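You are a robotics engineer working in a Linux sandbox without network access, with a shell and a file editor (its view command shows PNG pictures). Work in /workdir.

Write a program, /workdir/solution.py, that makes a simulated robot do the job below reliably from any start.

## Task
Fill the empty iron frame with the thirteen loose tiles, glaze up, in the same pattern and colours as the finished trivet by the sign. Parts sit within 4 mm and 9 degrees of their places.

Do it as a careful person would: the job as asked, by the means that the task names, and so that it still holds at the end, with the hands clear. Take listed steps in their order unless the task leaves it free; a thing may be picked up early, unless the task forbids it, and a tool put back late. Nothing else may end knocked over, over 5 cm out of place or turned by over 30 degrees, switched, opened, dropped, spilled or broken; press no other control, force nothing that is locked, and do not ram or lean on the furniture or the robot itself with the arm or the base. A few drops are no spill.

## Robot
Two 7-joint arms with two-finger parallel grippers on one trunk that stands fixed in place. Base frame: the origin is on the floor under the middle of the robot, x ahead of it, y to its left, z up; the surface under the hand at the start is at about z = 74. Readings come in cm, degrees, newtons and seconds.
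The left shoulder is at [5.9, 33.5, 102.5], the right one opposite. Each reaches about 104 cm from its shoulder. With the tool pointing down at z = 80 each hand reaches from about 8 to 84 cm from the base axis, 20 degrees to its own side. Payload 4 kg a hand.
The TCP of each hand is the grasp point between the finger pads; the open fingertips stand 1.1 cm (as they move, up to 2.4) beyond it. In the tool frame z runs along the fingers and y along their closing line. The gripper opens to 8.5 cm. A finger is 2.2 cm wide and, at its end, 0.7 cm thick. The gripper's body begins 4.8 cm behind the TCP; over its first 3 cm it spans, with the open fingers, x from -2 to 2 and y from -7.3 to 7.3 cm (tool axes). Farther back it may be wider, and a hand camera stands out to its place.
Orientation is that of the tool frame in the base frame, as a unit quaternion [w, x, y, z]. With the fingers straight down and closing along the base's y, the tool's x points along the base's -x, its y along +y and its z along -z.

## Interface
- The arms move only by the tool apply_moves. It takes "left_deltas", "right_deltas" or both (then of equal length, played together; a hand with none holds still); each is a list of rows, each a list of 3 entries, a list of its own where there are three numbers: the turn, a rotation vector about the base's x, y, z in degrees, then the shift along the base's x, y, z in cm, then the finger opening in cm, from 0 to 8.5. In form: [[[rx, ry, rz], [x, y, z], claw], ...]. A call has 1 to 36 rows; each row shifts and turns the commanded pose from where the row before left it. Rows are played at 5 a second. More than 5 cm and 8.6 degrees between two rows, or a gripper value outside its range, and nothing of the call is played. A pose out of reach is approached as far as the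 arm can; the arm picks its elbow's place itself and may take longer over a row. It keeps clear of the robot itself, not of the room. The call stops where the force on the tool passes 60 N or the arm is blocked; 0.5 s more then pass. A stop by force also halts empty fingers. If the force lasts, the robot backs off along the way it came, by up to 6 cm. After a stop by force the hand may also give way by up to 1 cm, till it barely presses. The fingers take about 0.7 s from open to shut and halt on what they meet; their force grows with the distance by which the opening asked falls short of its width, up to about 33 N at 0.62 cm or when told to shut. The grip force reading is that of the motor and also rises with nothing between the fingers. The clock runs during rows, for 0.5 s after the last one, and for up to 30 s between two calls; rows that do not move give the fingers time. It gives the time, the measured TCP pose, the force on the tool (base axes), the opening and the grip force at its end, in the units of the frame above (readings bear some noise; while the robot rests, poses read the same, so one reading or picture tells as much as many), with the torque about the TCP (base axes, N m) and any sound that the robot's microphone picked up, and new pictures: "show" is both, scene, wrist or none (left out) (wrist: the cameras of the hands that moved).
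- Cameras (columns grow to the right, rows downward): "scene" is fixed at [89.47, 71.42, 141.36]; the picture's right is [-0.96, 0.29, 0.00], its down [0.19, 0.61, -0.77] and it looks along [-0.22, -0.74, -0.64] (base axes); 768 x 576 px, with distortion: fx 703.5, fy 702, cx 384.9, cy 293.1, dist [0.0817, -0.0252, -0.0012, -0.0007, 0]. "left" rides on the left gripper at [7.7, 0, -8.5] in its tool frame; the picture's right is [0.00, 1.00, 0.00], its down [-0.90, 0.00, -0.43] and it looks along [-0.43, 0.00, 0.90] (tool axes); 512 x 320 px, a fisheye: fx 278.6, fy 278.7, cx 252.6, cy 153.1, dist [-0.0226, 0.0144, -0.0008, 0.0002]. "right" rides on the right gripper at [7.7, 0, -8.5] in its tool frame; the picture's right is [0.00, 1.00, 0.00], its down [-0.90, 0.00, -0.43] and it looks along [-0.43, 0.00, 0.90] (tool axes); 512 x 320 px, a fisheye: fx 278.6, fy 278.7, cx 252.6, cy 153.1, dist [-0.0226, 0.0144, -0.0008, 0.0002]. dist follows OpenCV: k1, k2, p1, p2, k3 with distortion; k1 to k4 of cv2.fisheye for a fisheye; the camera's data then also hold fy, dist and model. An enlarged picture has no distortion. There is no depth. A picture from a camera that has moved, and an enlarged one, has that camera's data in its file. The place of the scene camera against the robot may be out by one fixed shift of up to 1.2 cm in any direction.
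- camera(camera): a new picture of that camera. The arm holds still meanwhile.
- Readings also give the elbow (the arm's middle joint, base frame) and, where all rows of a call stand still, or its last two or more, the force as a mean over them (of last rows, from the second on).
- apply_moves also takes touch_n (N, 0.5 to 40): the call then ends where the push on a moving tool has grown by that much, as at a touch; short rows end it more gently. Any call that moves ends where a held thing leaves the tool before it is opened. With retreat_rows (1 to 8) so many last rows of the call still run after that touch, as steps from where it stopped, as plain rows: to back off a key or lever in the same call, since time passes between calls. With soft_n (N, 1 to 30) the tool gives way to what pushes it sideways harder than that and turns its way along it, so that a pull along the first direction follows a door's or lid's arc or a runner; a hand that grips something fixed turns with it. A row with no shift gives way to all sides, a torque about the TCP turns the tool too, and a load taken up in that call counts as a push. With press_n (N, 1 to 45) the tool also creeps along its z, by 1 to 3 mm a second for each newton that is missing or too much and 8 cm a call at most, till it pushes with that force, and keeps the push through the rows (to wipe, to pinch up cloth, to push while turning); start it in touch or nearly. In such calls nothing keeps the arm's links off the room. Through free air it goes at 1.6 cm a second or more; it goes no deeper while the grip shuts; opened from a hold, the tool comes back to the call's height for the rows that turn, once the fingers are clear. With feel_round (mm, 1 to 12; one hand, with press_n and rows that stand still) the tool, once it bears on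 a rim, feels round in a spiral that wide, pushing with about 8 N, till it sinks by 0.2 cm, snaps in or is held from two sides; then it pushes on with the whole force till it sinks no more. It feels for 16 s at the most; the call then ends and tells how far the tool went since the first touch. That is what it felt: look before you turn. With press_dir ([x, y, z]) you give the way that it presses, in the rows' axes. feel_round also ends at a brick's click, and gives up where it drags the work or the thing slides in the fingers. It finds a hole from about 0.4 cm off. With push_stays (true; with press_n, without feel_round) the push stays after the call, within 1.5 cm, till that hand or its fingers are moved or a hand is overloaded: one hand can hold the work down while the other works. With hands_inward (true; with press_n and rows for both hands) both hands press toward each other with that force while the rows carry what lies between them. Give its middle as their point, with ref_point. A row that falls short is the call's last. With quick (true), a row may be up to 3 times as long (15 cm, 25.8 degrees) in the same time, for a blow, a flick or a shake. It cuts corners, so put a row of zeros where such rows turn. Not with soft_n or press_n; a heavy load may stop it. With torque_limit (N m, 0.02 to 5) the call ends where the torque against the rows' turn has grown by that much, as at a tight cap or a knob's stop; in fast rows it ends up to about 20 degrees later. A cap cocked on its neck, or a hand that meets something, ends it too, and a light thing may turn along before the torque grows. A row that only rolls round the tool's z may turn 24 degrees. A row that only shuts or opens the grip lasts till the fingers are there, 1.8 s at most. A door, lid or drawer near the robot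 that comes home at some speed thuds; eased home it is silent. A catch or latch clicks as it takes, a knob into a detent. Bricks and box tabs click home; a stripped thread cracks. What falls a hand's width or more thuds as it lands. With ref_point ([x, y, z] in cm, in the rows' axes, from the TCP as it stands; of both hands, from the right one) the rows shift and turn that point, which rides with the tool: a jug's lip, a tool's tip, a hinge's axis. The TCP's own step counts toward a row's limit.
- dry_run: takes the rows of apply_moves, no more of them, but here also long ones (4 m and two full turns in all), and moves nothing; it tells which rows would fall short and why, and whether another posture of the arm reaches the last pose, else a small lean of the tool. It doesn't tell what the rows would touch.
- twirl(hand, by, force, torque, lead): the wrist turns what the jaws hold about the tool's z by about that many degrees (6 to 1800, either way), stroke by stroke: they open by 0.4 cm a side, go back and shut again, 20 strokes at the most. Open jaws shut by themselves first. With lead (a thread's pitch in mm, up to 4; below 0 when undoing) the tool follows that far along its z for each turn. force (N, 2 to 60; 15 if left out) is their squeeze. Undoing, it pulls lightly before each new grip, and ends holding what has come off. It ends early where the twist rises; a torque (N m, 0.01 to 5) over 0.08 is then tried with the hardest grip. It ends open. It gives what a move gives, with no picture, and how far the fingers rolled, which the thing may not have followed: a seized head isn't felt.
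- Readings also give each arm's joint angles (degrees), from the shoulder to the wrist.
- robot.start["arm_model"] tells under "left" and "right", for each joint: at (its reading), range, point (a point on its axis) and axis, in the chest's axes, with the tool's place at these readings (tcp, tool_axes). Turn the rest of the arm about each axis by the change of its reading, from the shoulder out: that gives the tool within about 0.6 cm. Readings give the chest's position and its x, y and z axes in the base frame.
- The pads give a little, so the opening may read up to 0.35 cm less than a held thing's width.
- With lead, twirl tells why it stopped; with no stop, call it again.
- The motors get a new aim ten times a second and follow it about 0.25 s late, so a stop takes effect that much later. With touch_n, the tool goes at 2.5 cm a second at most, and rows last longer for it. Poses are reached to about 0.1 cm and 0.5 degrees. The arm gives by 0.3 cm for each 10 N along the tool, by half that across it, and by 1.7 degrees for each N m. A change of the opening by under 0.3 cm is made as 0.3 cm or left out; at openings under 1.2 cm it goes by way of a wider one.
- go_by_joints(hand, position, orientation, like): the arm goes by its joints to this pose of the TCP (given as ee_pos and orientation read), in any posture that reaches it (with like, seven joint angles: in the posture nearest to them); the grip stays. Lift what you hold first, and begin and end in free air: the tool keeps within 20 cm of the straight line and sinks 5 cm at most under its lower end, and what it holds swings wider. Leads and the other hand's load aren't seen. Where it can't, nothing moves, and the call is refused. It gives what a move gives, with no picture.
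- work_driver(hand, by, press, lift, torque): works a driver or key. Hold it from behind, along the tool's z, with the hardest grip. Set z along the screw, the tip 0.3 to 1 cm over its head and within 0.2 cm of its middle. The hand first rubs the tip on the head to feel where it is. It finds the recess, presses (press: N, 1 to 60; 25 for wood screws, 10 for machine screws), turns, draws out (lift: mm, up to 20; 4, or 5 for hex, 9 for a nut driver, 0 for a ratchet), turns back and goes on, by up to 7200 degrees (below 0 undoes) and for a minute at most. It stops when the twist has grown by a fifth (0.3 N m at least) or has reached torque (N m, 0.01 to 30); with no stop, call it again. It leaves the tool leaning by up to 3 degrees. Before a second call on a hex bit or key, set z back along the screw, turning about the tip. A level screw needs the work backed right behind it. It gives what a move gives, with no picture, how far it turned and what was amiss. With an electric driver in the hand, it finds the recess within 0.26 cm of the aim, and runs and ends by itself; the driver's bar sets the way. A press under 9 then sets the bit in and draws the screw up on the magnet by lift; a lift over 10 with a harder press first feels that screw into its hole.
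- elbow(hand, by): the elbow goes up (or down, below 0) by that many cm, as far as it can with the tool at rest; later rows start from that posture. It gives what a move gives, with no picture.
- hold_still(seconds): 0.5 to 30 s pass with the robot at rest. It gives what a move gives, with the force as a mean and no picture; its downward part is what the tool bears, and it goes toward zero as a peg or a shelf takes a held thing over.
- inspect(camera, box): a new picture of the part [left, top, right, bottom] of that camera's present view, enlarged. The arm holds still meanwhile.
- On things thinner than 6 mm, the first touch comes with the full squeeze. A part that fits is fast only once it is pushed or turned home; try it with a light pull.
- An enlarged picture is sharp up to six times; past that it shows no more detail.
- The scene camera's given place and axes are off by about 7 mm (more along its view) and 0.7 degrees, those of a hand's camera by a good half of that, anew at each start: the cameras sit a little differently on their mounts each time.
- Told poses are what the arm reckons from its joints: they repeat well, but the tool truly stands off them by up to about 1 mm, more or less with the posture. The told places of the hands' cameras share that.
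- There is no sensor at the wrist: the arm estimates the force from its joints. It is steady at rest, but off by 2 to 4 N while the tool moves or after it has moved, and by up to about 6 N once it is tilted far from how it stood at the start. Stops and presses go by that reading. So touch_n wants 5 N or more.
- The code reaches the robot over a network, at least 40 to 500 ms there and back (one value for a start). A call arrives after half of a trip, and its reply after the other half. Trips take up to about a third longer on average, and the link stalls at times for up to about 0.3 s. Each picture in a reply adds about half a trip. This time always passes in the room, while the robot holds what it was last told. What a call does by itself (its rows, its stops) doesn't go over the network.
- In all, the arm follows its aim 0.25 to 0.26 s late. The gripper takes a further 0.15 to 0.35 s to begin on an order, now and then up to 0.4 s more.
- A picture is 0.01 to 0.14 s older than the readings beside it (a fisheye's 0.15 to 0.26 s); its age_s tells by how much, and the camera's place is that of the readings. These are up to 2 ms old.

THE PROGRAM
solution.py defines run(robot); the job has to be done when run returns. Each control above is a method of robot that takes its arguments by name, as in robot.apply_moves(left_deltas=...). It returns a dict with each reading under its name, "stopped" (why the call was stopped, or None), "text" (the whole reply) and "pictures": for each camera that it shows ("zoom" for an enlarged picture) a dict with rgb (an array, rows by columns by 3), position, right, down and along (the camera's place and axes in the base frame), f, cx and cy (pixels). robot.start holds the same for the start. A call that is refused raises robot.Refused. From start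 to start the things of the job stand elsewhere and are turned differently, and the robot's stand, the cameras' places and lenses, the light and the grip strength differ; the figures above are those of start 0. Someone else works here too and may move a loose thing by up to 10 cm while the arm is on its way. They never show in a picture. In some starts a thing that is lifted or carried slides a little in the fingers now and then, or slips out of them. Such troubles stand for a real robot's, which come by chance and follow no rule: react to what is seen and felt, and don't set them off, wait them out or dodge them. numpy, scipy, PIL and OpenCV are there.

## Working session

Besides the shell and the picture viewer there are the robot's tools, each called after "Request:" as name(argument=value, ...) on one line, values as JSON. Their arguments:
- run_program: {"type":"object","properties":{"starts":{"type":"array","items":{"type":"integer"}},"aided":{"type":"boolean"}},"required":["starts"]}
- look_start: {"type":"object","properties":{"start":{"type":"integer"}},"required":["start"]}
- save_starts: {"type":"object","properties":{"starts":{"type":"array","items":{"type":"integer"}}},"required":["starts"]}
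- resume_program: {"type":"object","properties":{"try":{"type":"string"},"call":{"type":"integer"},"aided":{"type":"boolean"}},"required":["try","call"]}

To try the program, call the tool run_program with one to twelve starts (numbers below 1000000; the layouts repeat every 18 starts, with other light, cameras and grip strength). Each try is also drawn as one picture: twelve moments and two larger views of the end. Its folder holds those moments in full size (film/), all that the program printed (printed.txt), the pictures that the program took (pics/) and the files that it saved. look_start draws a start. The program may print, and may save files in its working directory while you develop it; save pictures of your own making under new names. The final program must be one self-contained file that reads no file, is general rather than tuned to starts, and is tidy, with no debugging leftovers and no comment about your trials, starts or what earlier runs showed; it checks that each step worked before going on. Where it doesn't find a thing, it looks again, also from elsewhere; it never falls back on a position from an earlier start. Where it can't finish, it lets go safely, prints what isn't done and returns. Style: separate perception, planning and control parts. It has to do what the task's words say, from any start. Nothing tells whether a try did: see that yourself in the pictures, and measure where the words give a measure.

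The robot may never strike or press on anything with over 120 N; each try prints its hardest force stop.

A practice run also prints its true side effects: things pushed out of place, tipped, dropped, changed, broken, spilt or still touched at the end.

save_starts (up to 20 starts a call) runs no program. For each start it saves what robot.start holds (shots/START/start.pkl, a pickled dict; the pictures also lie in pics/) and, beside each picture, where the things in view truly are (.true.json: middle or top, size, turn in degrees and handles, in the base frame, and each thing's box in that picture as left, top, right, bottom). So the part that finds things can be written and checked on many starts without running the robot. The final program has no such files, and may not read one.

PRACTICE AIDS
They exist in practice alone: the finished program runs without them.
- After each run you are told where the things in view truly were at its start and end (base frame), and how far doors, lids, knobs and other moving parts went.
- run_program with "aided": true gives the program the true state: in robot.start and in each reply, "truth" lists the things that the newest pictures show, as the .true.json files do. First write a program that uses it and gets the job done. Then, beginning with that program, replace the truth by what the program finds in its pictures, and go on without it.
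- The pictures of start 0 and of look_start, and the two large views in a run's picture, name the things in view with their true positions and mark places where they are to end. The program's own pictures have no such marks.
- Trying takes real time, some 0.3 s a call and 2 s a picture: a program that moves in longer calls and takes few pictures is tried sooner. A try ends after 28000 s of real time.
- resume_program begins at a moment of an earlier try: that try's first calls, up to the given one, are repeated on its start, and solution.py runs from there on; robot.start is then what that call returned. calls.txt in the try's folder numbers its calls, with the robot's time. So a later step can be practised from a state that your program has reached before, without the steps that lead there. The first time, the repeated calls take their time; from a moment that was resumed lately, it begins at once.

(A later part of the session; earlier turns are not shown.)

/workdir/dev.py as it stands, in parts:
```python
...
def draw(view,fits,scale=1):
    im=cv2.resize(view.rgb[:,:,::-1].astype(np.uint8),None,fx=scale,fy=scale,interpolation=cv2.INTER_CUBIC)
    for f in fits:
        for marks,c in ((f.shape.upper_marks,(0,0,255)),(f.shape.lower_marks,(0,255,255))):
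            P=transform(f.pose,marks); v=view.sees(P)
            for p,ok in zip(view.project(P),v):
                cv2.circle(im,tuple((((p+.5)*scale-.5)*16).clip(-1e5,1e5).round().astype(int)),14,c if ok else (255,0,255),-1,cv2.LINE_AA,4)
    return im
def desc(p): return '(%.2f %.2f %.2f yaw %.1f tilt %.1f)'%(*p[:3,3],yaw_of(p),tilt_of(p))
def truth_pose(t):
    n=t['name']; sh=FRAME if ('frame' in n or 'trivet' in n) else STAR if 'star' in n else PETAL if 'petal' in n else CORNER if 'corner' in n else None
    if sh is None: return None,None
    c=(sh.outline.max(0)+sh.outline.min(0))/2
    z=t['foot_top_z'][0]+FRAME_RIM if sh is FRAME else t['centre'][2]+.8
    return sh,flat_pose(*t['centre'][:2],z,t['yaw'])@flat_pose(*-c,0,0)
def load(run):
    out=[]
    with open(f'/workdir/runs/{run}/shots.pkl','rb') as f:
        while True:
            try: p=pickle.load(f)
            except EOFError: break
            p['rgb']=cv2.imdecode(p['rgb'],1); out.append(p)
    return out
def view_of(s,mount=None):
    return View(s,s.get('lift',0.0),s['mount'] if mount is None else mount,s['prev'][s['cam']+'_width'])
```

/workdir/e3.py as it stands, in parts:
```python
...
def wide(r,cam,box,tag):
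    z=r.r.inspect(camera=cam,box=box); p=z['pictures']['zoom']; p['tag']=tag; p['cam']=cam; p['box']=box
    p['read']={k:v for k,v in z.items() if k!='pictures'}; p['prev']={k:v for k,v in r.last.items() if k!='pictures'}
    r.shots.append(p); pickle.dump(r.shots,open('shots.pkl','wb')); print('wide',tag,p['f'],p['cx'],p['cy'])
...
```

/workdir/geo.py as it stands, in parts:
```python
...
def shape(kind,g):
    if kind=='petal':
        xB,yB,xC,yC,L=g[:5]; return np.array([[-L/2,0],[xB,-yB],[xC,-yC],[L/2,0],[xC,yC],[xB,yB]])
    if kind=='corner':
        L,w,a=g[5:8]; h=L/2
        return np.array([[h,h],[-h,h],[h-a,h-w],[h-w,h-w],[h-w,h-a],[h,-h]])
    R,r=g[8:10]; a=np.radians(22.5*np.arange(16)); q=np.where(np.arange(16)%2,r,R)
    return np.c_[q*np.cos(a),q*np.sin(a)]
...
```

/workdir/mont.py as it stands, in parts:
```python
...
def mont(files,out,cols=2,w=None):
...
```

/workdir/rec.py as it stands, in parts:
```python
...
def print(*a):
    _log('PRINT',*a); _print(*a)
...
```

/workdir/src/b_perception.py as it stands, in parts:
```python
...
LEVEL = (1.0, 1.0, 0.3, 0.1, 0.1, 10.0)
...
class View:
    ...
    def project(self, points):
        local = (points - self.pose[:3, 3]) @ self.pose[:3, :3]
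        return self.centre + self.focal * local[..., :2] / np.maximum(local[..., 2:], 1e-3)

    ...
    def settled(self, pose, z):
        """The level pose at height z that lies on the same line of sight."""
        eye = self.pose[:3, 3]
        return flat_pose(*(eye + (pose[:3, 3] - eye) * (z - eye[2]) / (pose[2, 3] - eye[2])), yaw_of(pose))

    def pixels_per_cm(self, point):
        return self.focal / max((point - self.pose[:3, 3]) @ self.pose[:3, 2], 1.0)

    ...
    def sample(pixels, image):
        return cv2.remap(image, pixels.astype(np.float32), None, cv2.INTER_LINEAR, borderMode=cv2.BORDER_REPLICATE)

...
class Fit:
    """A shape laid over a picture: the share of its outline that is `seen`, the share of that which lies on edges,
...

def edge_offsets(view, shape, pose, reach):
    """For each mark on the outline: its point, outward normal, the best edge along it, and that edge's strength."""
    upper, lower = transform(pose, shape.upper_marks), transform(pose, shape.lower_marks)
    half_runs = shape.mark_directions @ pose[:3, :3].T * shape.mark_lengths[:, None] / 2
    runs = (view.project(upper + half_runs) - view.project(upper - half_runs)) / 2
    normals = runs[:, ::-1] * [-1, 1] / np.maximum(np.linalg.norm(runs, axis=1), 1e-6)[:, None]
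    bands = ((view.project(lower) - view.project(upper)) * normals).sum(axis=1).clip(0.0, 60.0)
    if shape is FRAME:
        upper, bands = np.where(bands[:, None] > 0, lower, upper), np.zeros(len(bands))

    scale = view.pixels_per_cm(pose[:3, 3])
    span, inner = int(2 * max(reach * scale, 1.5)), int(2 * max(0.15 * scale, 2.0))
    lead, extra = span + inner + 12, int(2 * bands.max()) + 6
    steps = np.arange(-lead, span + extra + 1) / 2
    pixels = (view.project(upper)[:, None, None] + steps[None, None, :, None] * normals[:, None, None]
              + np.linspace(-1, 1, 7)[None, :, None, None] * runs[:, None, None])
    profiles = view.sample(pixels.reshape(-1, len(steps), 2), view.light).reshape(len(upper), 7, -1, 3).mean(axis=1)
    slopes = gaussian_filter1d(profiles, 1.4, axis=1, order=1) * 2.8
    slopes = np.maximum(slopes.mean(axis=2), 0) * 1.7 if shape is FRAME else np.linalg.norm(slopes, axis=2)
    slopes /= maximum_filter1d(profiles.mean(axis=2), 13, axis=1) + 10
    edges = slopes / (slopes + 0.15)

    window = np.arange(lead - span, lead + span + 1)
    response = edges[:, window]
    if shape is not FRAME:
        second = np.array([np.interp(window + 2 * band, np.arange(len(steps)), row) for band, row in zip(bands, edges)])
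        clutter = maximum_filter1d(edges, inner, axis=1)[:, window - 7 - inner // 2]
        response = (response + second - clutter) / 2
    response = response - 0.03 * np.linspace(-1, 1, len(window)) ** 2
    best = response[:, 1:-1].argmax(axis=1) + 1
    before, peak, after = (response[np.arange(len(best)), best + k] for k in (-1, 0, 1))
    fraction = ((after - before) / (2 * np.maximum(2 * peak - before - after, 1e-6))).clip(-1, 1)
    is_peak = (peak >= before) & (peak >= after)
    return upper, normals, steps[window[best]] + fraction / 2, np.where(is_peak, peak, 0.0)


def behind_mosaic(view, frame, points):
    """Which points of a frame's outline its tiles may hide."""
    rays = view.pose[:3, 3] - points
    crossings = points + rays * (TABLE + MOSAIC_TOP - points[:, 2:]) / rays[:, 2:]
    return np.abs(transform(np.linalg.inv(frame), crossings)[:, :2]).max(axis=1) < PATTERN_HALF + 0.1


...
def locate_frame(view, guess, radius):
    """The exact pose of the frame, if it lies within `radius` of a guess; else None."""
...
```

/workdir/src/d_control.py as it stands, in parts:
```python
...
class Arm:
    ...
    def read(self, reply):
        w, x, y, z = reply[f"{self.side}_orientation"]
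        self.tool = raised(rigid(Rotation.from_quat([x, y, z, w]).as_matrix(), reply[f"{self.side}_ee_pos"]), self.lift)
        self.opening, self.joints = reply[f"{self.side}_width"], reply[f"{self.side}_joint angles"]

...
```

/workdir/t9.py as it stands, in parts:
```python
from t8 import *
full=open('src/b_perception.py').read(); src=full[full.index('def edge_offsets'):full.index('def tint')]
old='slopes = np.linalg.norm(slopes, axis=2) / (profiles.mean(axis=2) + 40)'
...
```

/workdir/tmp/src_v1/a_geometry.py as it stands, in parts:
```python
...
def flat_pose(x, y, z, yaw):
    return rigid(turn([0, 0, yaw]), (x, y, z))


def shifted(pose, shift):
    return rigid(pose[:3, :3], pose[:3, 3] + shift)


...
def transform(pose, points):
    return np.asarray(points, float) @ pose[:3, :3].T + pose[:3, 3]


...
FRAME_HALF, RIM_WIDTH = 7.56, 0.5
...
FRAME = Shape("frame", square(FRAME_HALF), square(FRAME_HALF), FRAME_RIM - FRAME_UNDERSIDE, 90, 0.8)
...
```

```bash
cd /workdir && cat build.sh rec.py dev.py sumlog.sh t23.py; ls runs; df -h . | tail -1
```

```text
#!/bin/bash
# ./build.sh final | ./build.sh [rounds] [test drops]
cd /workdir
if [ "$1" = final ]; then cat src/[a-e]_*.py > solution.py; else cat src/[a-e]_*.py > solution.py; sed "s/ROUNDS_/${1:-8}/; s/DROPS_/${2:-0}/" rec.py >> solution.py; fi
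python3 -m py_compile solution.py && python3 -m pyflakes solution.py 2>/dev/null | head


import pickle as _pickle, sys as _sys, time as _time
_log_file=open('log.txt','w')
def _log(*a):
    _log_file.write(' '.join(str(x) for x in a)+'\n'); _log_file.flush()
def _desc(p): return 'None' if p is None else '(%.2f %.2f %.2f yaw %.1f tilt %.1f)'%(*p[:3,3],yaw_of(p),tilt_of(p))
class _Recorder:
    def __init__(self, robot):
        self._r=robot; self.start=robot.start; self.Refused=robot.Refused; self.shots=0; self.last=robot.start; self.n=0; self.truth=None
    def __getattr__(self, name):
        def call(**kw):
            rep=getattr(self._r,name)(**kw); self.n+=1; self.truth=rep.get('truth')
            f=_sys._getframe(1); chain=[]; goal=None
            while f and len(chain)<7:
                chain.append(f.f_code.co_name)
                if f.f_code.co_name=='feel_to': goal=f.f_locals['goal']
                if f.f_code.co_name=='travel': goal=f.f_locals['waypoints'][-1]
                f=f.f_back
            arm=_sys._getframe(1).f_locals.get('self'); chain=chain[1:]
            if name=='inspect':
                p=dict(rep['pictures']['zoom']); p.update(cam=kw['camera'],box=kw['box'],call=self.n,chain=chain,truth=rep.get('truth'),prev={k:v for k,v in self.last.items() if k not in('pictures','truth','text','arm_model')})
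                p['mount']=arm.mount; p['lift']=arm.lift; p['tool']=arm.tool
                p['rgb']=cv2.imencode('.png',p['rgb'])[1]
                with open('shots.pkl','ab') as out: _pickle.dump(p,out)
                _log(f'  [{self.n}] picture {self.shots} {"<".join(chain[1:3]) if chain[1]=="look_down" else chain[1]} f={p["f"]:.0f}'); self.shots+=1
            else:
                self.last=rep
                side=arm.side; err=''
                if goal is not None:
                    w,x,y,z=rep[side+'_orientation']; R=Rotation.from_quat([x,y,z,w]).as_matrix()
                    err='err %s %s'%(np.round(np.array(rep[side+'_ee_pos'])+[0,0,arm.lift]-goal[:3,3],2).tolist(),np.round(turn_vector(R@goal[:3,:3].T),1).tolist())
                err+=' J%s'%np.round(rep[side+'_joint angles']).astype(int)[[2,4,5,6]].tolist()
                notes=[l for l in rep['text'].split('\n') if not l.startswith(('left_','right_','chest','clock')) and 'joints allow' not in l and l.strip()]
                _log(f'  [{self.n}] t={rep.get("clock")} {"<".join(chain[1:3])} {side[0]} {np.round(rep.get(side+"_ee_pos"),1).tolist()} {err} w={rep.get(side+"_width")} F={rep.get(side+"_wrist_force")}', ' | '.join(n[:110] for n in notes))
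            return rep
        return call
def _wrap(name,show):
    f=globals()[name]
    def g(*a,**k):
        r=f(*a,**k); _log('    '+name,show(r,a)); return r
    globals()[name]=g
_fit=fit_outline; _fits=[]
def fit_outline(*a,**k):
    r=_fit(*a,**k); _fits.append('%.2f/%.2f'%(r.support,r.seen))
    return r
def _take():
    s=' '.join(_fits); _fits.clear(); return s
_wrap('locate_tile',lambda r,a:f'{a[1]} {_desc(r)} from {_desc(a[1].pose)} {_take()}')
_glance=glance_at_slot
def glance_at_slot(view,frame,slot):
    r=_glance(view,frame,slot); s=_take()
    if r=='unclear' or (r=='bare')==slot.filled: _log('    glance',slot.colour,_desc(frame@slot.place),r,'was filled' if slot.filled else 'was open',s)
    return r
_wrap('locate_frame',lambda r,a:f'{_desc(r)} from {_desc(a[1])} {_take()}')
_wrap('solve_mount',lambda r,a:f'{np.round(r[0][:3,3],2)} {np.round(turn_vector(r[0][:3,:3]),2)} worst {r[1]:.1f}')
_next=Planner.next_move
def _next_move(self,side):
    m=_next(self,side)
    if m: _log('MOVE',m.tile,_desc(m.tile.pose),m.side,'lean %.0f'%np.degrees(np.arccos(min(1,-m.grip[2,2]))),'pinch %.0f w %.2f'%(m.pinch.heading,m.pinch.width),'cost %.1f'%m.cost,'SLOT' if m.slot else 'ASIDE',_desc(m.spot))
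    else: _log('NO MOVE; open',len(self.scene.open_slots()),'loose',[str(t)+_desc(t.pose) for t in self.scene.loose])
    return m
Planner.next_move=_next_move
_survey=Job.survey
def _survey2(self):
    _log('SURVEY'); _survey(self); s=self.scene
    _log('SURVEYED frame',_desc(s.frame),'trivet',_desc(s.trivet),'open',len(s.open_slots()),'loose',len(s.loose),'unseen',[c for _,c in s.unseen()],'odd',[str(t)+_desc(t.pose) for t in s.loose if tilt_of(t.pose)>1 or t.pose[2,3]>75.7])
Job.survey=_survey2
_print=print
def print(*a):
    _log('PRINT',*a); _print(*a)
MAX_ROUNDS=int('ROUNDS_')
DROPS=int('DROPS_')
_carry=Job.carry; _rng=None; _dropped=set()
def _carry2(self,goal):
    global _rng
    if _rng is None: _rng=np.random.default_rng(int(self.arms['left'].lens['f']*1000)+int(self.scene.frame[0,3]*10))
    _carry(self,goal)
    move=self.held
    if DROPS and move.slot and len(_dropped)<DROPS and move.slot not in _dropped and _rng.random()<DROPS/11:
        _dropped.add(move.slot)
        way=move.tile.pose[:2,3]-goal[:2,3]; way/=np.linalg.norm(way)
        far=next(d for d in np.arange(0,30,.2) if not within_frame(self.scene.frame,shifted(goal,[*(d*way),0]),2.0))
        off=way*far*_rng.random()
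        self.arm.travel(shifted(self.arm.tool,[*off,0])@flat_pose(0,0,0,_rng.normal()*2*np.linalg.norm(off)))
        self.arm.set_claw(move.pinch.width+1.0); self.arm.play(self.arm.still_rows(3))
        _log('TESTDROP',move.tile,'off',np.round(off,1),'at',_desc(self.arm.tool@np.linalg.inv(move.grip)))
        raise Setback('test drop')
Job.carry=_carry2
_mf=Job.find_frame
def _mf2(self,tour):
    r=_mf(self,tour)
    t=self.arm.robot.truth or []
    _log('TRUTH odd',[(x['name'],x['centre'],x['yaw'],x['tilt']) for x in t if 'tile' in x['name'] and (x['tilt']>2 or min(abs(x['centre'][2]-z) for z in (74.8,76.2))>.15)])
    return r
Job.find_frame=_mf2
_run=run
def run(robot):
    _run(_Recorder(robot))
import pickle,cv2,numpy as np,glob,time,json
np.set_printoptions(precision=2,suppress=True,linewidth=170)
exec(''.join(open(f).read() for f in sorted(glob.glob('/workdir/src/[a-e]_*.py'))))
from mont import mont
def draw(view,fits,scale=1):
    im=cv2.resize(view.rgb[:,:,::-1].astype(np.uint8),None,fx=scale,fy=scale,interpolation=cv2.INTER_CUBIC)
    for f in fits:
        for marks,c in ((f.shape.upper_marks,(0,0,255)),(f.shape.lower_marks,(0,255,255))):
            P=transform(f.pose,marks); v=view.sees(P)
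            for p,ok in zip(view.project(P),v):
                cv2.circle(im,tuple((((p+.5)*scale-.5)*16).clip(-1e5,1e5).round().astype(int)),14,c if ok else (255,0,255),-1,cv2.LINE_AA,4)
    return im
def desc(p): return '(%.2f %.2f %.2f yaw %.1f tilt %.1f)'%(*p[:3,3],yaw_of(p),tilt_of(p))
def truth_pose(t):
    n=t['name']; sh=FRAME if ('frame' in n or 'trivet' in n) else STAR if 'star' in n else PETAL if 'petal' in n else CORNER if 'corner' in n else None
    if sh is None: return None,None
    c=(sh.outline.max(0)+sh.outline.min(0))/2
    z=t['foot_top_z'][0]+FRAME_RIM if sh is FRAME else t['centre'][2]+.8
    return sh,flat_pose(*t['centre'][:2],z,t['yaw'])@flat_pose(*-c,0,0)
def load(run):
    out=[]
    with open(f'/workdir/runs/{run}/shots.pkl','rb') as f:
        while True:
            try: p=pickle.load(f)
            except EOFError: break
            p['rgb']=cv2.imdecode(p['rgb'],1); out.append(p)
    return out
def view_of(s,mount=None):
    return View(s,s.get('lift',0.0),s['mount'] if mount is None else mount,s['prev'][s['cam']+'_width'])
#!/bin/bash
grep -E "^(MOVE|NO MOVE|SURVEYED|PRINT|TESTDROP|TRUTH)" runs/$1/log.txt | sed 's/ tilt 0.0//g; s/ yaw / y/g; s/ tilt / t/g; s/ trivet ([^)]*)//; s/ 75.60//g; s/ 77.00//g; s/ 76.30//; s/ tile//g; s/Setback: //' | cut -c1-${2:-200}
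from dev import *
import re,sys
rng=np.random.default_rng(0); _f=fit_outline; fits=[]
def fit_outline(*a,**k):
    r=_f(*a,**k); fits.append(r); return r
import dev; dev.fit_outline=fit_outline
for run in sys.argv[1:]:
    S=load(run); E={}; Z=[]; G=[]
    for k,s in enumerate(S):
        if 'measure_frame' in s['chain'][:3]:
            tf=[truth_pose(t)[1] for t in s['truth'] if t['name']=='empty iron frame'][0]
            v=view_of(s); fits.clear()
            fr=locate_frame(v,shifted(tf,[*rng.uniform(-.6,.6,2),0]),1.0)
            if fr is None: print(run,k,'None',[(desc(f.pose),round(f.support,2)) for f in fits]); continue
            b=max(fits,key=lambda f:f.strength*f.seen); Z.append(b.pose[2,3]-76.3)
            G+=[b.strength-f.strength for f in fits if apart(f.pose,b.pose)>.12]
            E.setdefault(s['cam'],[]).append(fr[:2,3]-tf[:2,3])
    print(run,{k:(len(v),np.median(v,0).round(2).tolist(),np.abs(v-np.median(v,0)).max().round(2)) for k,v in sorted(E.items())},'z',np.round([min(Z),max(Z)],2),'gap',np.round(min(G,default=9),2))
002_start0
003_start0
004_start0
005_start0
006_start1
006_start11
006_start12
006_start16
006_start2
006_start4
006_start6
006_start8
007_start0
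007_start1
008_start0
008_start1
008_start10
008_start2
009_start13
009_start14
009_start3
009_start5
009_start7
009_start9
/dev/vda        252G  3.1G   79G   4% /
```

```bash
cd /workdir && cat mont.py && cat > t24.py <<'EOF'
from dev import *
import re,sys
rng=np.random.default_rng(0); _f=fit_outline; fits=[]
def fit_outline(*a,**k):
    r=_f(*a,**k); fits.append(r); return r
import dev; dev.fit_outline=fit_outline
ims=[]
for run in sys.argv[1:]:
    S=load(run)
    for k,s in enumerate(S):
        if 'measure_frame' in s['chain'][:3]:
            tf=[truth_pose(t)[1] for t in s['truth'] if t['name']=='empty iron frame'][0]
            v=view_of(s); fits.clear()
            fr=locate_frame(v,shifted(tf,[*rng.uniform(-.6,.6,2),0]),1.0)
            e=fr[:2,3]-tf[:2,3]
            if np.linalg.norm(e)>.28:
                print(run,k,s['cam'],e,[(np.round(f.pose[:3,3]-tf[:3,3],2).tolist(),round(f.support,2),round(f.strength,2)) for f in fits])
                if len(ims)<2: ims.append(draw(v,[Fit(FRAME,fr)],1)); print(v.rgb.shape)
cv2.imwrite('tmp/m.png',np.hstack([cv2.resize(i,(int(i.shape[1]*760/i.shape[0]),760)) for i in ims]))
EOF
python3 t24.py 009_start7 009_start9
```

```text
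import sys,cv2,numpy as np
def mont(files,out,cols=2,w=None):
    ims=[cv2.imread(f) if isinstance(f,str) else f for f in files]
    if w: ims=[cv2.resize(i,(w,int(i.shape[0]*w/i.shape[1])),interpolation=cv2.INTER_AREA if w<i.shape[1] else cv2.INTER_CUBIC) for i in ims]
    H=max(i.shape[0] for i in ims);W=max(i.shape[1] for i in ims)
    rows=(len(ims)+cols-1)//cols
    m=np.zeros((rows*H,cols*W,3),np.uint8)
    for k,i in enumerate(ims):
        r,c=divmod(k,cols); m[r*H:r*H+i.shape[0],c*W:c*W+i.shape[1]]=i
        if isinstance(files[k],str): cv2.putText(m,files[k].split('/')[-1],(c*W+4,r*H+14),0,0.45,(0,0,255),1)
    cv2.imwrite(out,m)
if __name__=='__main__':
    mont(sys.argv[4:],sys.argv[1],int(sys.argv[2]),int(sys.argv[3]) or None)
009_start7 11 left [0.38 0.17] [([-0.02, 0.16, 0.03], np.float64(0.99), np.float64(0.7)), ([0.38, 0.17, -0.0], np.float64(0.99), np.float64(0.71)), ([-0.01, -0.29, 0.03], np.float64(0.96), np.float64(0.46)), ([0.38, 0.17, -0.0], np.float64(0.99), np.float64(0.71))]
(512, 512, 3)
009_start7 18 right [0.53 0.05] [([0.54, 0.05, -0.07], np.float64(1.0), np.float64(0.73)), ([0.14, 0.04, -0.04], np.float64(1.0), np.float64(0.73)), ([0.53, 0.48, -0.11], np.float64(0.83), np.float64(0.44)), ([0.14, 0.04, -0.04], np.float64(1.0), np.float64(0.73))]
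(512, 512, 3)
009_start7 23 left [0.36 0.16] [([0.36, 0.16, -0.02], np.float64(1.0), np.float64(0.72)), ([0.36, 0.16, -0.02], np.float64(1.0), np.float64(0.72)), ([0.36, 0.16, -0.03], np.float64(1.0), np.float64(0.72)), ([0.36, 0.16, -0.02], np.float64(1.0), np.float64(0.72))]
009_start7 27 left [0.38 0.17] [([0.38, 0.17, -0.04], np.float64(0.97), np.float64(0.71)), ([0.38, 0.17, -0.04], np.float64(0.97), np.float64(0.71)), ([-0.03, 0.62, -0.01], np.float64(0.89), np.float64(0.49)), ([0.38, 0.17, -0.04], np.float64(0.97), np.float64(0.71))]
009_start7 50 left [0.36 0.15] [([0.37, 0.15, -0.05], np.float64(1.0), np.float64(0.72)), ([0.37, 0.15, -0.05], np.float64(1.0), np.float64(0.72)), ([0.37, 0.15, -0.05], np.float64(1.0), np.float64(0.72)), ([0.37, 0.15, -0.05], np.float64(1.0), np.float64(0.72))]
009_start9 19 right [ 0.55 -0.12] [([0.56, -0.11, -0.11], np.float64(1.0), np.float64(0.76)), ([0.15, -0.1, -0.1], np.float64(1.0), np.float64(0.76)), ([-0.34, -0.09, -0.11], np.float64(0.83), np.float64(0.58)), ([0.15, -0.1, -0.1], np.float64(1.0), np.float64(0.76))]
009_start9 28 left [ 0.35 -0.11] [([-0.03, -0.1, 0.02], np.float64(1.0), np.float64(0.69)), ([-0.03, -0.1, 0.02], np.float64(1.0), np.float64(0.69)), ([0.35, -0.11, -0.03], np.float64(1.0), np.float64(0.7)), ([0.35, -0.11, -0.03], np.float64(1.0), np.float64(0.7))]
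009_start9 32 left [ 0.34 -0.09] [([-0.04, -0.08, 0.03], np.float64(1.0), np.float64(0.69)), ([-0.04, -0.08, 0.03], np.float64(1.0), np.float64(0.69)), ([0.33, -0.51, -0.07], np.float64(0.93), np.float64(0.42)), ([0.34, -0.09, -0.01], np.float64(1.0), np.float64(0.69))]
```

View /workdir/tmp/m.png

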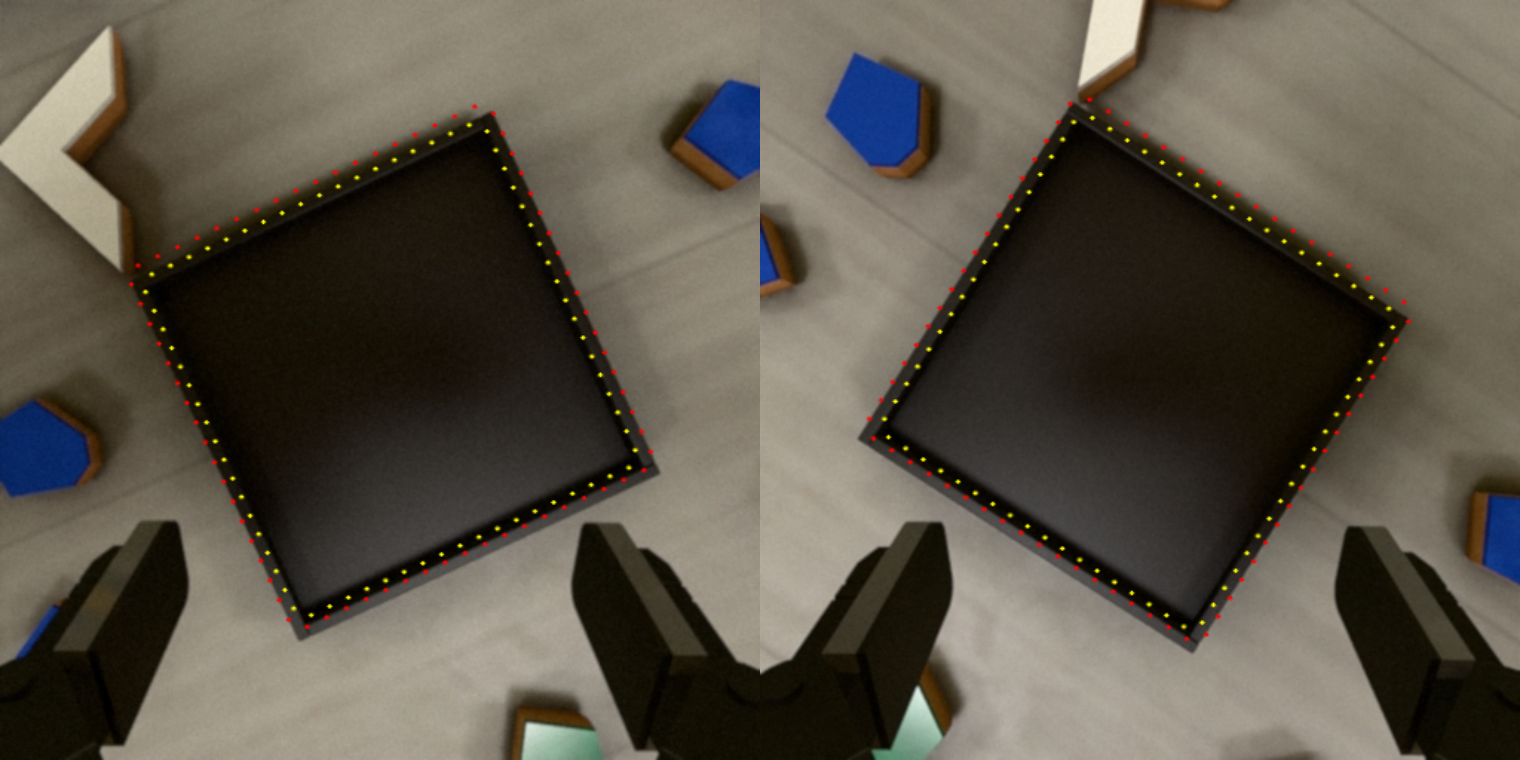

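```bash
cd /workdir && cat > t25.py <<'EOF'
from dev import *
import sys
for run,k in (('009_start7',11),('009_start9',19),('009_start9',32),('009_start13',None),('009_start3',None)):
    S=load(run)
    if k is None: k=[i for i,s in enumerate(S) if 'measure_frame' in s['chain'][:3]][-1]
    s=S[k]; v=view_of(s)
    tf=[truth_pose(t)[1] for t in s['truth'] if t['name']=='empty iron frame'][0]
    fr=v.settled(fit_outline(v,FRAME,tf,LEVEL,0.15).pose,76.3)
    print(run,k,desc(fr),desc(tf))
    for side in range(4):
        P=fr@flat_pose(0,0,0,90*side)
        d=np.arange(-1.0,1.21,0.1)
        pts=np.array([[[FRAME_HALF+x,y,0] for x in d] for y in np.linspace(-5,5,21)])
        prof=np.median(v.sample(v.project(transform(P,pts)),v.rgb).mean(2),0)
        print('  side',side,' '.join('%3d'%x for x in prof))
EOF
python3 t25.py
```

```text
009_start7 11 (65.89 6.76 76.30 yaw -88.5 tilt 0.0) (65.90 6.60 76.30 yaw -88.0 tilt 0.0)
  side 0  15  14  10   4   5  13  25  24  24  26  64  90  91  92  94  96  97  97  97  99  99 100 100
  side 1   9   7   5   3   4  17  25  18  17  17  23  29  37  53  69  81  95 101 100 101 101 104 109
  side 2   7   5   5   5   5   9  15  17  17  19  53  73  73  75  78  78  80  82  81  82  87  87  88
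  side 3  14   4   3   4   6  14  53  73  74  75  93 125 126 128 129 129 131 132 133 134 136 138 139
009_start9 19 (70.04 4.19 76.30 yaw -91.5 tilt 0.0) (69.90 4.30 76.30 yaw -91.0 tilt 0.0)
  side 0   8  26  40  62 133 163 112  16  15  23  91  92  93  97 100  99 104 107 109 109 112 112 112
  side 1  10   8   5   3   4  38  25  20  20  19  26  28  34  46  68  87 104 112 116 117 119 120 119
  side 2  16  12   6   3   4  23  29  30  30  35 103 107 109 112 114 114 115 116 118 120 119 120 120
  side 3   7   5   2   8  10  22  78  82  82  77 125 132 132 134 135 136 138 140 142 143 143 142 144
009_start9 32 (69.86 4.22 76.30 yaw -91.2 tilt 0.0) (69.90 4.30 76.30 yaw -91.0 tilt 0.0)
  side 0  10  18  31  44  94 156 184 135  37  20  58  86  86  87  89  90  91  92  93  93  93  94  95
  side 1   6   5   3   2   3  15  23  14  13  13  18  23  32  45  60  72  80  85  89  91  90  92  92
  side 2   4   4   3   2   2   5   9   9  10  12  35  51  52  53  52  53  55  55  57  58  59  59  60
  side 3  10   3   2   3   5  10  46  63  63  64  81 105 108 108 109 111 112 113 113 114 116 118 119
009_start13 154 (64.53 5.25 76.30 yaw -87.5 tilt 0.0) (64.40 5.20 76.30 yaw -88.0 tilt 0.0)
  side 0  78 105 104 100 130 137 104  21  18  20  78  91  90  91  94  96 100 102 102 103 105 105 109
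  side 1 170 173 178 180 176 178 181 175  41  11  37  47  60  75  90  94 101  99 103 101 106 103 102
  side 2 146 146 146 145  31   9  23  32  11  12  45  54  56  61  60  64  68  70  70  70  72  75  76
  side 3 220 221 221 220 222 222 208  87  74  75 110 131 132 133 136 137 139 139 141 142 145 148 148
009_start3 207 (65.17 3.58 76.30 yaw -91.9 tilt 0.0) (65.20 3.60 76.30 yaw -92.0 tilt 0.0)
  side 0  54  53  53  23  19  54  25  18  16  15  55  90  89  91  93  94  95  96  97  98  99  99 101
  side 1   4  15  37  40  61  74  16  10  10  25  34  44  55  65  76  86  89  92  94  96  99 101 101
  side 2 139 140 140 141 145  67   6   8   9  10  10  11  12  13  14  66 101 103 111 111 108 115 115
  side 3 210 210 210 210 211 211 214  84  63  64  64  84 117 116 118 121 122 122 123 125 127 129 130
```

```bash
cd /workdir && python3 - <<'EOF'
import re
p='src/b_perception.py'; s=open(p).read()
old=s[s.index('def edge_offsets('):s.index('def behind_mosaic(')]
new='''def edge_offsets(view, shape, pose, reach):
    """For each mark on the outline: its point, outward normal, the best edge along it, and that edge's strength."""
    upper, lower = transform(pose, shape.upper_marks), transform(pose, shape.lower_marks)
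    half_runs = shape.mark_directions @ pose[:3, :3].T * shape.mark_lengths[:, None] / 2
    runs = (view.project(upper + half_runs) - view.project(upper - half_runs)) / 2
    normals = runs[:, ::-1] * [-1, 1] / np.maximum(np.linalg.norm(runs, axis=1), 1e-6)[:, None]
    bands = 2 * ((view.project(lower) - view.project(upper)) * normals).sum(axis=1).clip(0.0, 60.0)
    points = np.where(bands[:, None] > 0, lower, upper) if shape is FRAME else upper

    steps_per_cm = 2 * view.pixels_per_cm(pose[:3, 3])
    span = int(max(reach * steps_per_cm, 3))
    lead = span + int(0.7 * steps_per_cm + bands.max()) + 16
    steps = np.arange(-lead, lead + 1) / 2
    pixels = (view.project(points)[:, None, None] + steps[None, None, :, None] * normals[:, None, None]
              + np.linspace(-1, 1, 7)[None, :, None, None] * runs[:, None, None])
    profiles = view.sample(pixels.reshape(-1, len(steps), 2), view.light).reshape(len(points), 7, -1, 3).mean(axis=1)
    window = np.arange(lead - span, lead + span + 1)
    response = (rim_response(profiles, window, steps_per_cm) if shape is FRAME
                else glaze_response(profiles, window, steps_per_cm, bands))
    response = response - 0.03 * np.linspace(-1, 1, len(window)) ** 2
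    best = response[:, 1:-1].argmax(axis=1) + 1
    before, peak, after = (response[np.arange(len(best)), best + k] for k in (-1, 0, 1))
    fraction = ((after - before) / (2 * np.maximum(2 * peak - before - after, 1e-6))).clip(-1, 1)
    is_peak = (peak >= before) & (peak >= after)
    return points, normals, steps[window[best]] + fraction / 2, np.where(is_peak, peak, 0.0)


'''
pre='''def edge_strength(slopes, profiles):
    return slopes / (slopes + 0.054 * (maximum_filter1d(profiles.mean(axis=2), 13, axis=1) + 10))


def glaze_response(profiles, window, steps_per_cm, bands):
    """How much each step of outward profiles looks like the rim of a glaze: plain inside, its side `bands` wide."""
    edges = edge_strength(np.linalg.norm(gaussian_filter1d(profiles, 1.4, axis=1, order=1), axis=2), profiles)
    inner = int(max(0.15 * steps_per_cm, 4))
    second = np.array([np.interp(window + band, np.arange(len(row)), row) for band, row in zip(bands, edges)])
    clutter = maximum_filter1d(edges, inner, axis=1)[:, window - 7 - inner // 2]
    return (edges[:, window] + second - clutter) / 2


def rim_response(profiles, window, steps_per_cm):
    """The same for the frame's outer edge: sharper than a shadow, and with no other edge a rim's width farther out."""
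    fine, coarse = (gaussian_filter1d(profiles.mean(axis=2), width, axis=1, order=1) for width in (1.4, 0.15 * steps_per_cm))
    edges = edge_strength(2.5 * np.maximum(fine - np.maximum(coarse, 0), 0), profiles)
    beyond = maximum_filter1d(edges, int(0.25 * steps_per_cm) + 1, axis=1)[:, window + int(RIM_WIDTH * steps_per_cm)]
    return edges[:, window] * (1 - beyond)


'''
s=s.replace(old,pre+new)
open(p,'w').write(s)
EOF
sed -i 's/rng.uniform(-.6,.6,2)/rng.uniform(-.8,.8,2)/; s/E={}; Z=\[\]; G=\[\]/E={}; Z=[]; G=[]; U=[]/; s/Z.append(b.pose\[2,3\]-76.3)/Z.append(b.pose[2,3]-76.3); U.append(b.support)/; s/,.gap.,np.round/,"sup",np.round(min(U),2),"gap",np.round/' t23.py
time python3 t23.py 009_start7 009_start9 009_start13 009_start3 009_start5 009_start14 008_start0 008_start1 008_start10 008_start2
```

```text
009_start7 {'left': (16, [-0.03, 0.15], np.float64(0.03)), 'right': (5, [0.13, 0.03], np.float64(0.02))} z [-0.07  0.02] sup 0.88 gap 0.11
009_start9 {'left': (21, [-0.03, -0.1], np.float64(0.05)), 'right': (11, [0.13, -0.12], np.float64(0.07))} z [-0.16  0.02] sup 0.86 gap 0.11
009_start13 {'left': (17, [0.05, 0.03], np.float64(0.12)), 'right': (6, [-0.22, -0.05], np.float64(0.03))} z [-0.17 -0.03] sup 0.88 gap 0.18
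009_start3 {'left': (22, [-0.17, -0.04], np.float64(0.03)), 'right': (6, [0.0, 0.03], np.float64(0.02))} z [-0.12  0.02] sup 0.85 gap 0.2
009_start5 {'left': (16, [-0.13, 0.11], np.float64(0.04)), 'right': (15, [0.1, 0.01], np.float64(0.04))} z [-0.12  0.02] sup 0.83 gap 0.15
009_start14 {'left': (15, [0.17, 0.13], np.float64(0.04)), 'right': (18, [-0.06, 0.12], np.float64(0.04))} z [-0.09 -0.01] sup 0.92 gap 0.17
008_start0 {'left': (9, [-0.15, -0.02], np.float64(0.05)), 'right': (6, [0.0, -0.01], np.float64(0.05))} z [-0.13 -0.03] sup 0.96 gap 0.18
008_start1 {'left': (8, [-0.1, 0.17], np.float64(0.05)), 'right': (6, [-0.03, 0.01], np.float64(0.04))} z [-0.17 -0.06] sup 0.99 gap 0.22
008_start10 {'left': (12, [-0.05, -0.18], np.float64(0.05)), 'right': (6, [0.04, 0.05], np.float64(0.03))} z [-0.12 -0.05] sup 0.96 gap 0.24
008_start2 {'left': (10, [0.12, 0.02], np.float64(0.04)), 'right': (9, [-0.06, 0.04], np.float64(0.03))} z [-0.18 -0.04] sup 1.0 gap 0.2
real	1m21.504s
user	1m20.855s
sys	0m0.764s
```

```bash
cd /workdir && cp -r src tmp/src_v2 && cat t4.py && ls shots && for r in 009_start3 009_start5 009_start7 009_start13 009_start14 009_start9; do echo == $r; grep -E "^(TRUTH odd \[\(|TESTDROP)" runs/$r/log.txt | uniq | cut -c1-220; done
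```

```text
from dev import *
import sys
reaches={s:Reach(s,np.array([5.9,y,102.5])) for s,y in(('left',33.5),('right',-33.5))}
for st in range(18):
    T=json.load(open(f'shots/{st}/pics/000_scene.true.json'))['things']
    sc=Scene(slots=make_slots(['green','blue']*4))
    for t in T:
        sh,p=truth_pose(t)
        if sh is FRAME: sc.frame=p
        elif sh: sc.loose.append(Tile(sh,{CORNER:'white',STAR:'yellow'}.get(sh,t['name'].split()[0]),p))
    sc.trivet=flat_pose(130,0,76.3,0)
    P=Planner(sc,reaches); side='left'; out=[]; t0=time.time(); n=len(sc.loose)
    for k in range(25):
        m=P.next_move(side)
        if m is None: break
        side=m.side; lean=np.degrees(np.arccos(-m.grip[2,2]))
        out.append('%s%s%.0f%s%s'%(m.tile.colour[0],side[0].upper(),lean,'' if m.slot else '>','*'*int(m.pinch.cost)))
        if m.slot: m.slot.filled=True; sc.loose.remove(m.tile)
        else: m.tile.pose=m.spot
    print(st,n,len(sc.open_slots()),' '.join(out),'%.1fs'%(time.time()-t0))
0
1
10
11
12
13
14
15
16
17
2
3
4
5
6
7
8
9
== 009_start3
TESTDROP white corner off [-2.1  4.4] at (67.84 12.47 79.35 yaw -5.8 tilt 0.2)
TRUTH odd [('corner tile', [65.9, 13.6, 77.4], 18.0, 90)]
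TRUTH odd [('corner tile', [67.0, 11.3, 76.6], 23.0, 37)]
TRUTH odd [('corner tile', [66.7, 11.9, 76.4], 13.0, 33)]
TESTDROP green petal off [-5.   8.5] at (64.43 11.86 79.42 yaw -5.4 tilt 0.3)
TRUTH odd [('green petal tile', [64.8, 15.5, 75.7], 19.0, 77)]
TRUTH odd [('green petal tile', [64.7, 15.8, 75.7], 27.0, 90)]
== 009_start5
TESTDROP white corner off [0.8 2.3] at (74.28 11.49 79.35 yaw -10.3 tilt 0.9)
TRUTH odd [('corner tile', [72.5, 11.1, 75.4], -36.0, 46)]
TESTDROP yellow star off [ 6.8 -8.2] at (75.71 -3.60 79.42 yaw -47.1 tilt 15.3)
TRUTH odd [('star tile', [77.9, -3.2, 76.0], -5.0, 35), ('corner tile', [72.5, 11.1, 75.4], -36.0, 46)]
== 009_start7
TESTDROP white corner off [  5.2 -10.6] at (65.95 2.25 79.33 yaw 46.0 tilt 9.3)
TRUTH odd [('corner tile', [66.2, 0.8, 77.5], 43.0, 25)]
TRUTH odd [('corner tile', [75.8, 10.8, 76.4], 17.0, 32)]
== 009_start13
TESTDROP white corner off [-0.9  2.1] at (69.06 13.02 79.40 yaw 2.4 tilt 0.2)
TRUTH odd [('corner tile', [67.2, 12.5, 75.4], -31.0, 46)]
TRUTH odd [('corner tile', [67.1, 13.0, 75.4], -41.0, 49)]
TESTDROP white corner off [0.9 0.6] at (71.32 1.93 79.37 yaw -86.3 tilt 0.7)
TRUTH odd [('corner tile', [67.1, 13.0, 75.4], -41.0, 49), ('corner tile', [69.9, 3.7, 76.7], -93.0, 9)]
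TRUTH odd [('corner tile', [67.1, 13.0, 75.4], -41.0, 49)]
TESTDROP blue petal off [ 0.6 -2.5] at (62.66 0.11 79.40 yaw -131.7 tilt 0.3)
TRUTH odd [('blue petal tile', [62.2, 2.3, 77.1], -145.0, 46), ('corner tile', [67.1, 13.0, 75.4], -41.0, 49)]
TESTDROP blue petal off [-0.1 -0.2] at (62.05 8.79 79.34 yaw 136.8 tilt 0.3)
TRUTH odd [('blue petal tile', [62.2, 2.3, 77.1], -145.0, 46), ('corner tile', [67.1, 13.0, 75.4], -41.0, 49)]
TRUTH odd [('blue petal tile', [60.7, -1.8, 77.8], -171.0, 0), ('corner tile', [63.9, 8.9, 76.7], -69.0, 9)]
TRUTH odd [('blue petal tile', [60.7, -1.8, 77.8], -171.0, 0)]
== 009_start14
TESTDROP white corner off [3.3 2.9] at (75.83 11.69 79.38 yaw 11.1 tilt 2.6)
TESTDROP blue petal off [-0.7 -1.7] at (63.75 -1.30 79.43 yaw -135.5 tilt 0.3)
TRUTH odd [('blue petal tile', [63.9, -1.1, 77.8], -143.0, 0)]
TESTDROP white corner off [-1.2 -4.6] at (62.20 -5.51 79.49 yaw 161.0 tilt 0.1)
TRUTH odd [('corner tile', [61.9, -10.8, 74.8], 145.0, 180)]
TRUTH odd [('corner tile', [64.9, -0.1, 76.2], -86.0, 180)]
TESTDROP green petal off [-6.2 -8.7] at (61.51 -0.60 79.42 yaw 77.8 tilt 0.2)
TRUTH odd [('green petal tile', [56.3, -1.8, 75.7], 138.0, 90), ('corner tile', [64.9, -0.1, 76.2], -86.0, 180)]
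== 009_start9
TESTDROP blue petal off [-1.  -3.8] at (72.29 3.49 79.38 yaw 47.4 tilt 1.7)
TRUTH odd [('blue petal tile', [72.0, 3.6, 77.8], 48.0, 0)]
TESTDROP blue petal off [-4.6 -2.9] at (62.19 4.48 79.43 yaw 135.6 tilt 0.3)
TESTDROP blue petal off [-1.5 -0.6] at (65.07 0.57 79.44 yaw -137.9 tilt 0.4)
TRUTH odd [('blue petal tile', [65.1, 0.5, 77.8], -137.0, 0)]
TESTDROP blue petal off [-5.2  9. ] at (67.77 10.02 79.39 yaw -45.2 tilt 0.5)
TRUTH odd [('blue petal tile', [67.9, 9.9, 77.8], -46.0, 0)]
```

```bash
cd /workdir && python3 - <<'EOF'
from mont import mont
import glob
fs=[glob.glob(f'shots/{k}/pics/*scene.png')[0] for k in (0,1,2,3,5,7,9,13,16)]
mont(fs,'tmp/m.png',3,560)
EOF
```

```text
(no output)
```

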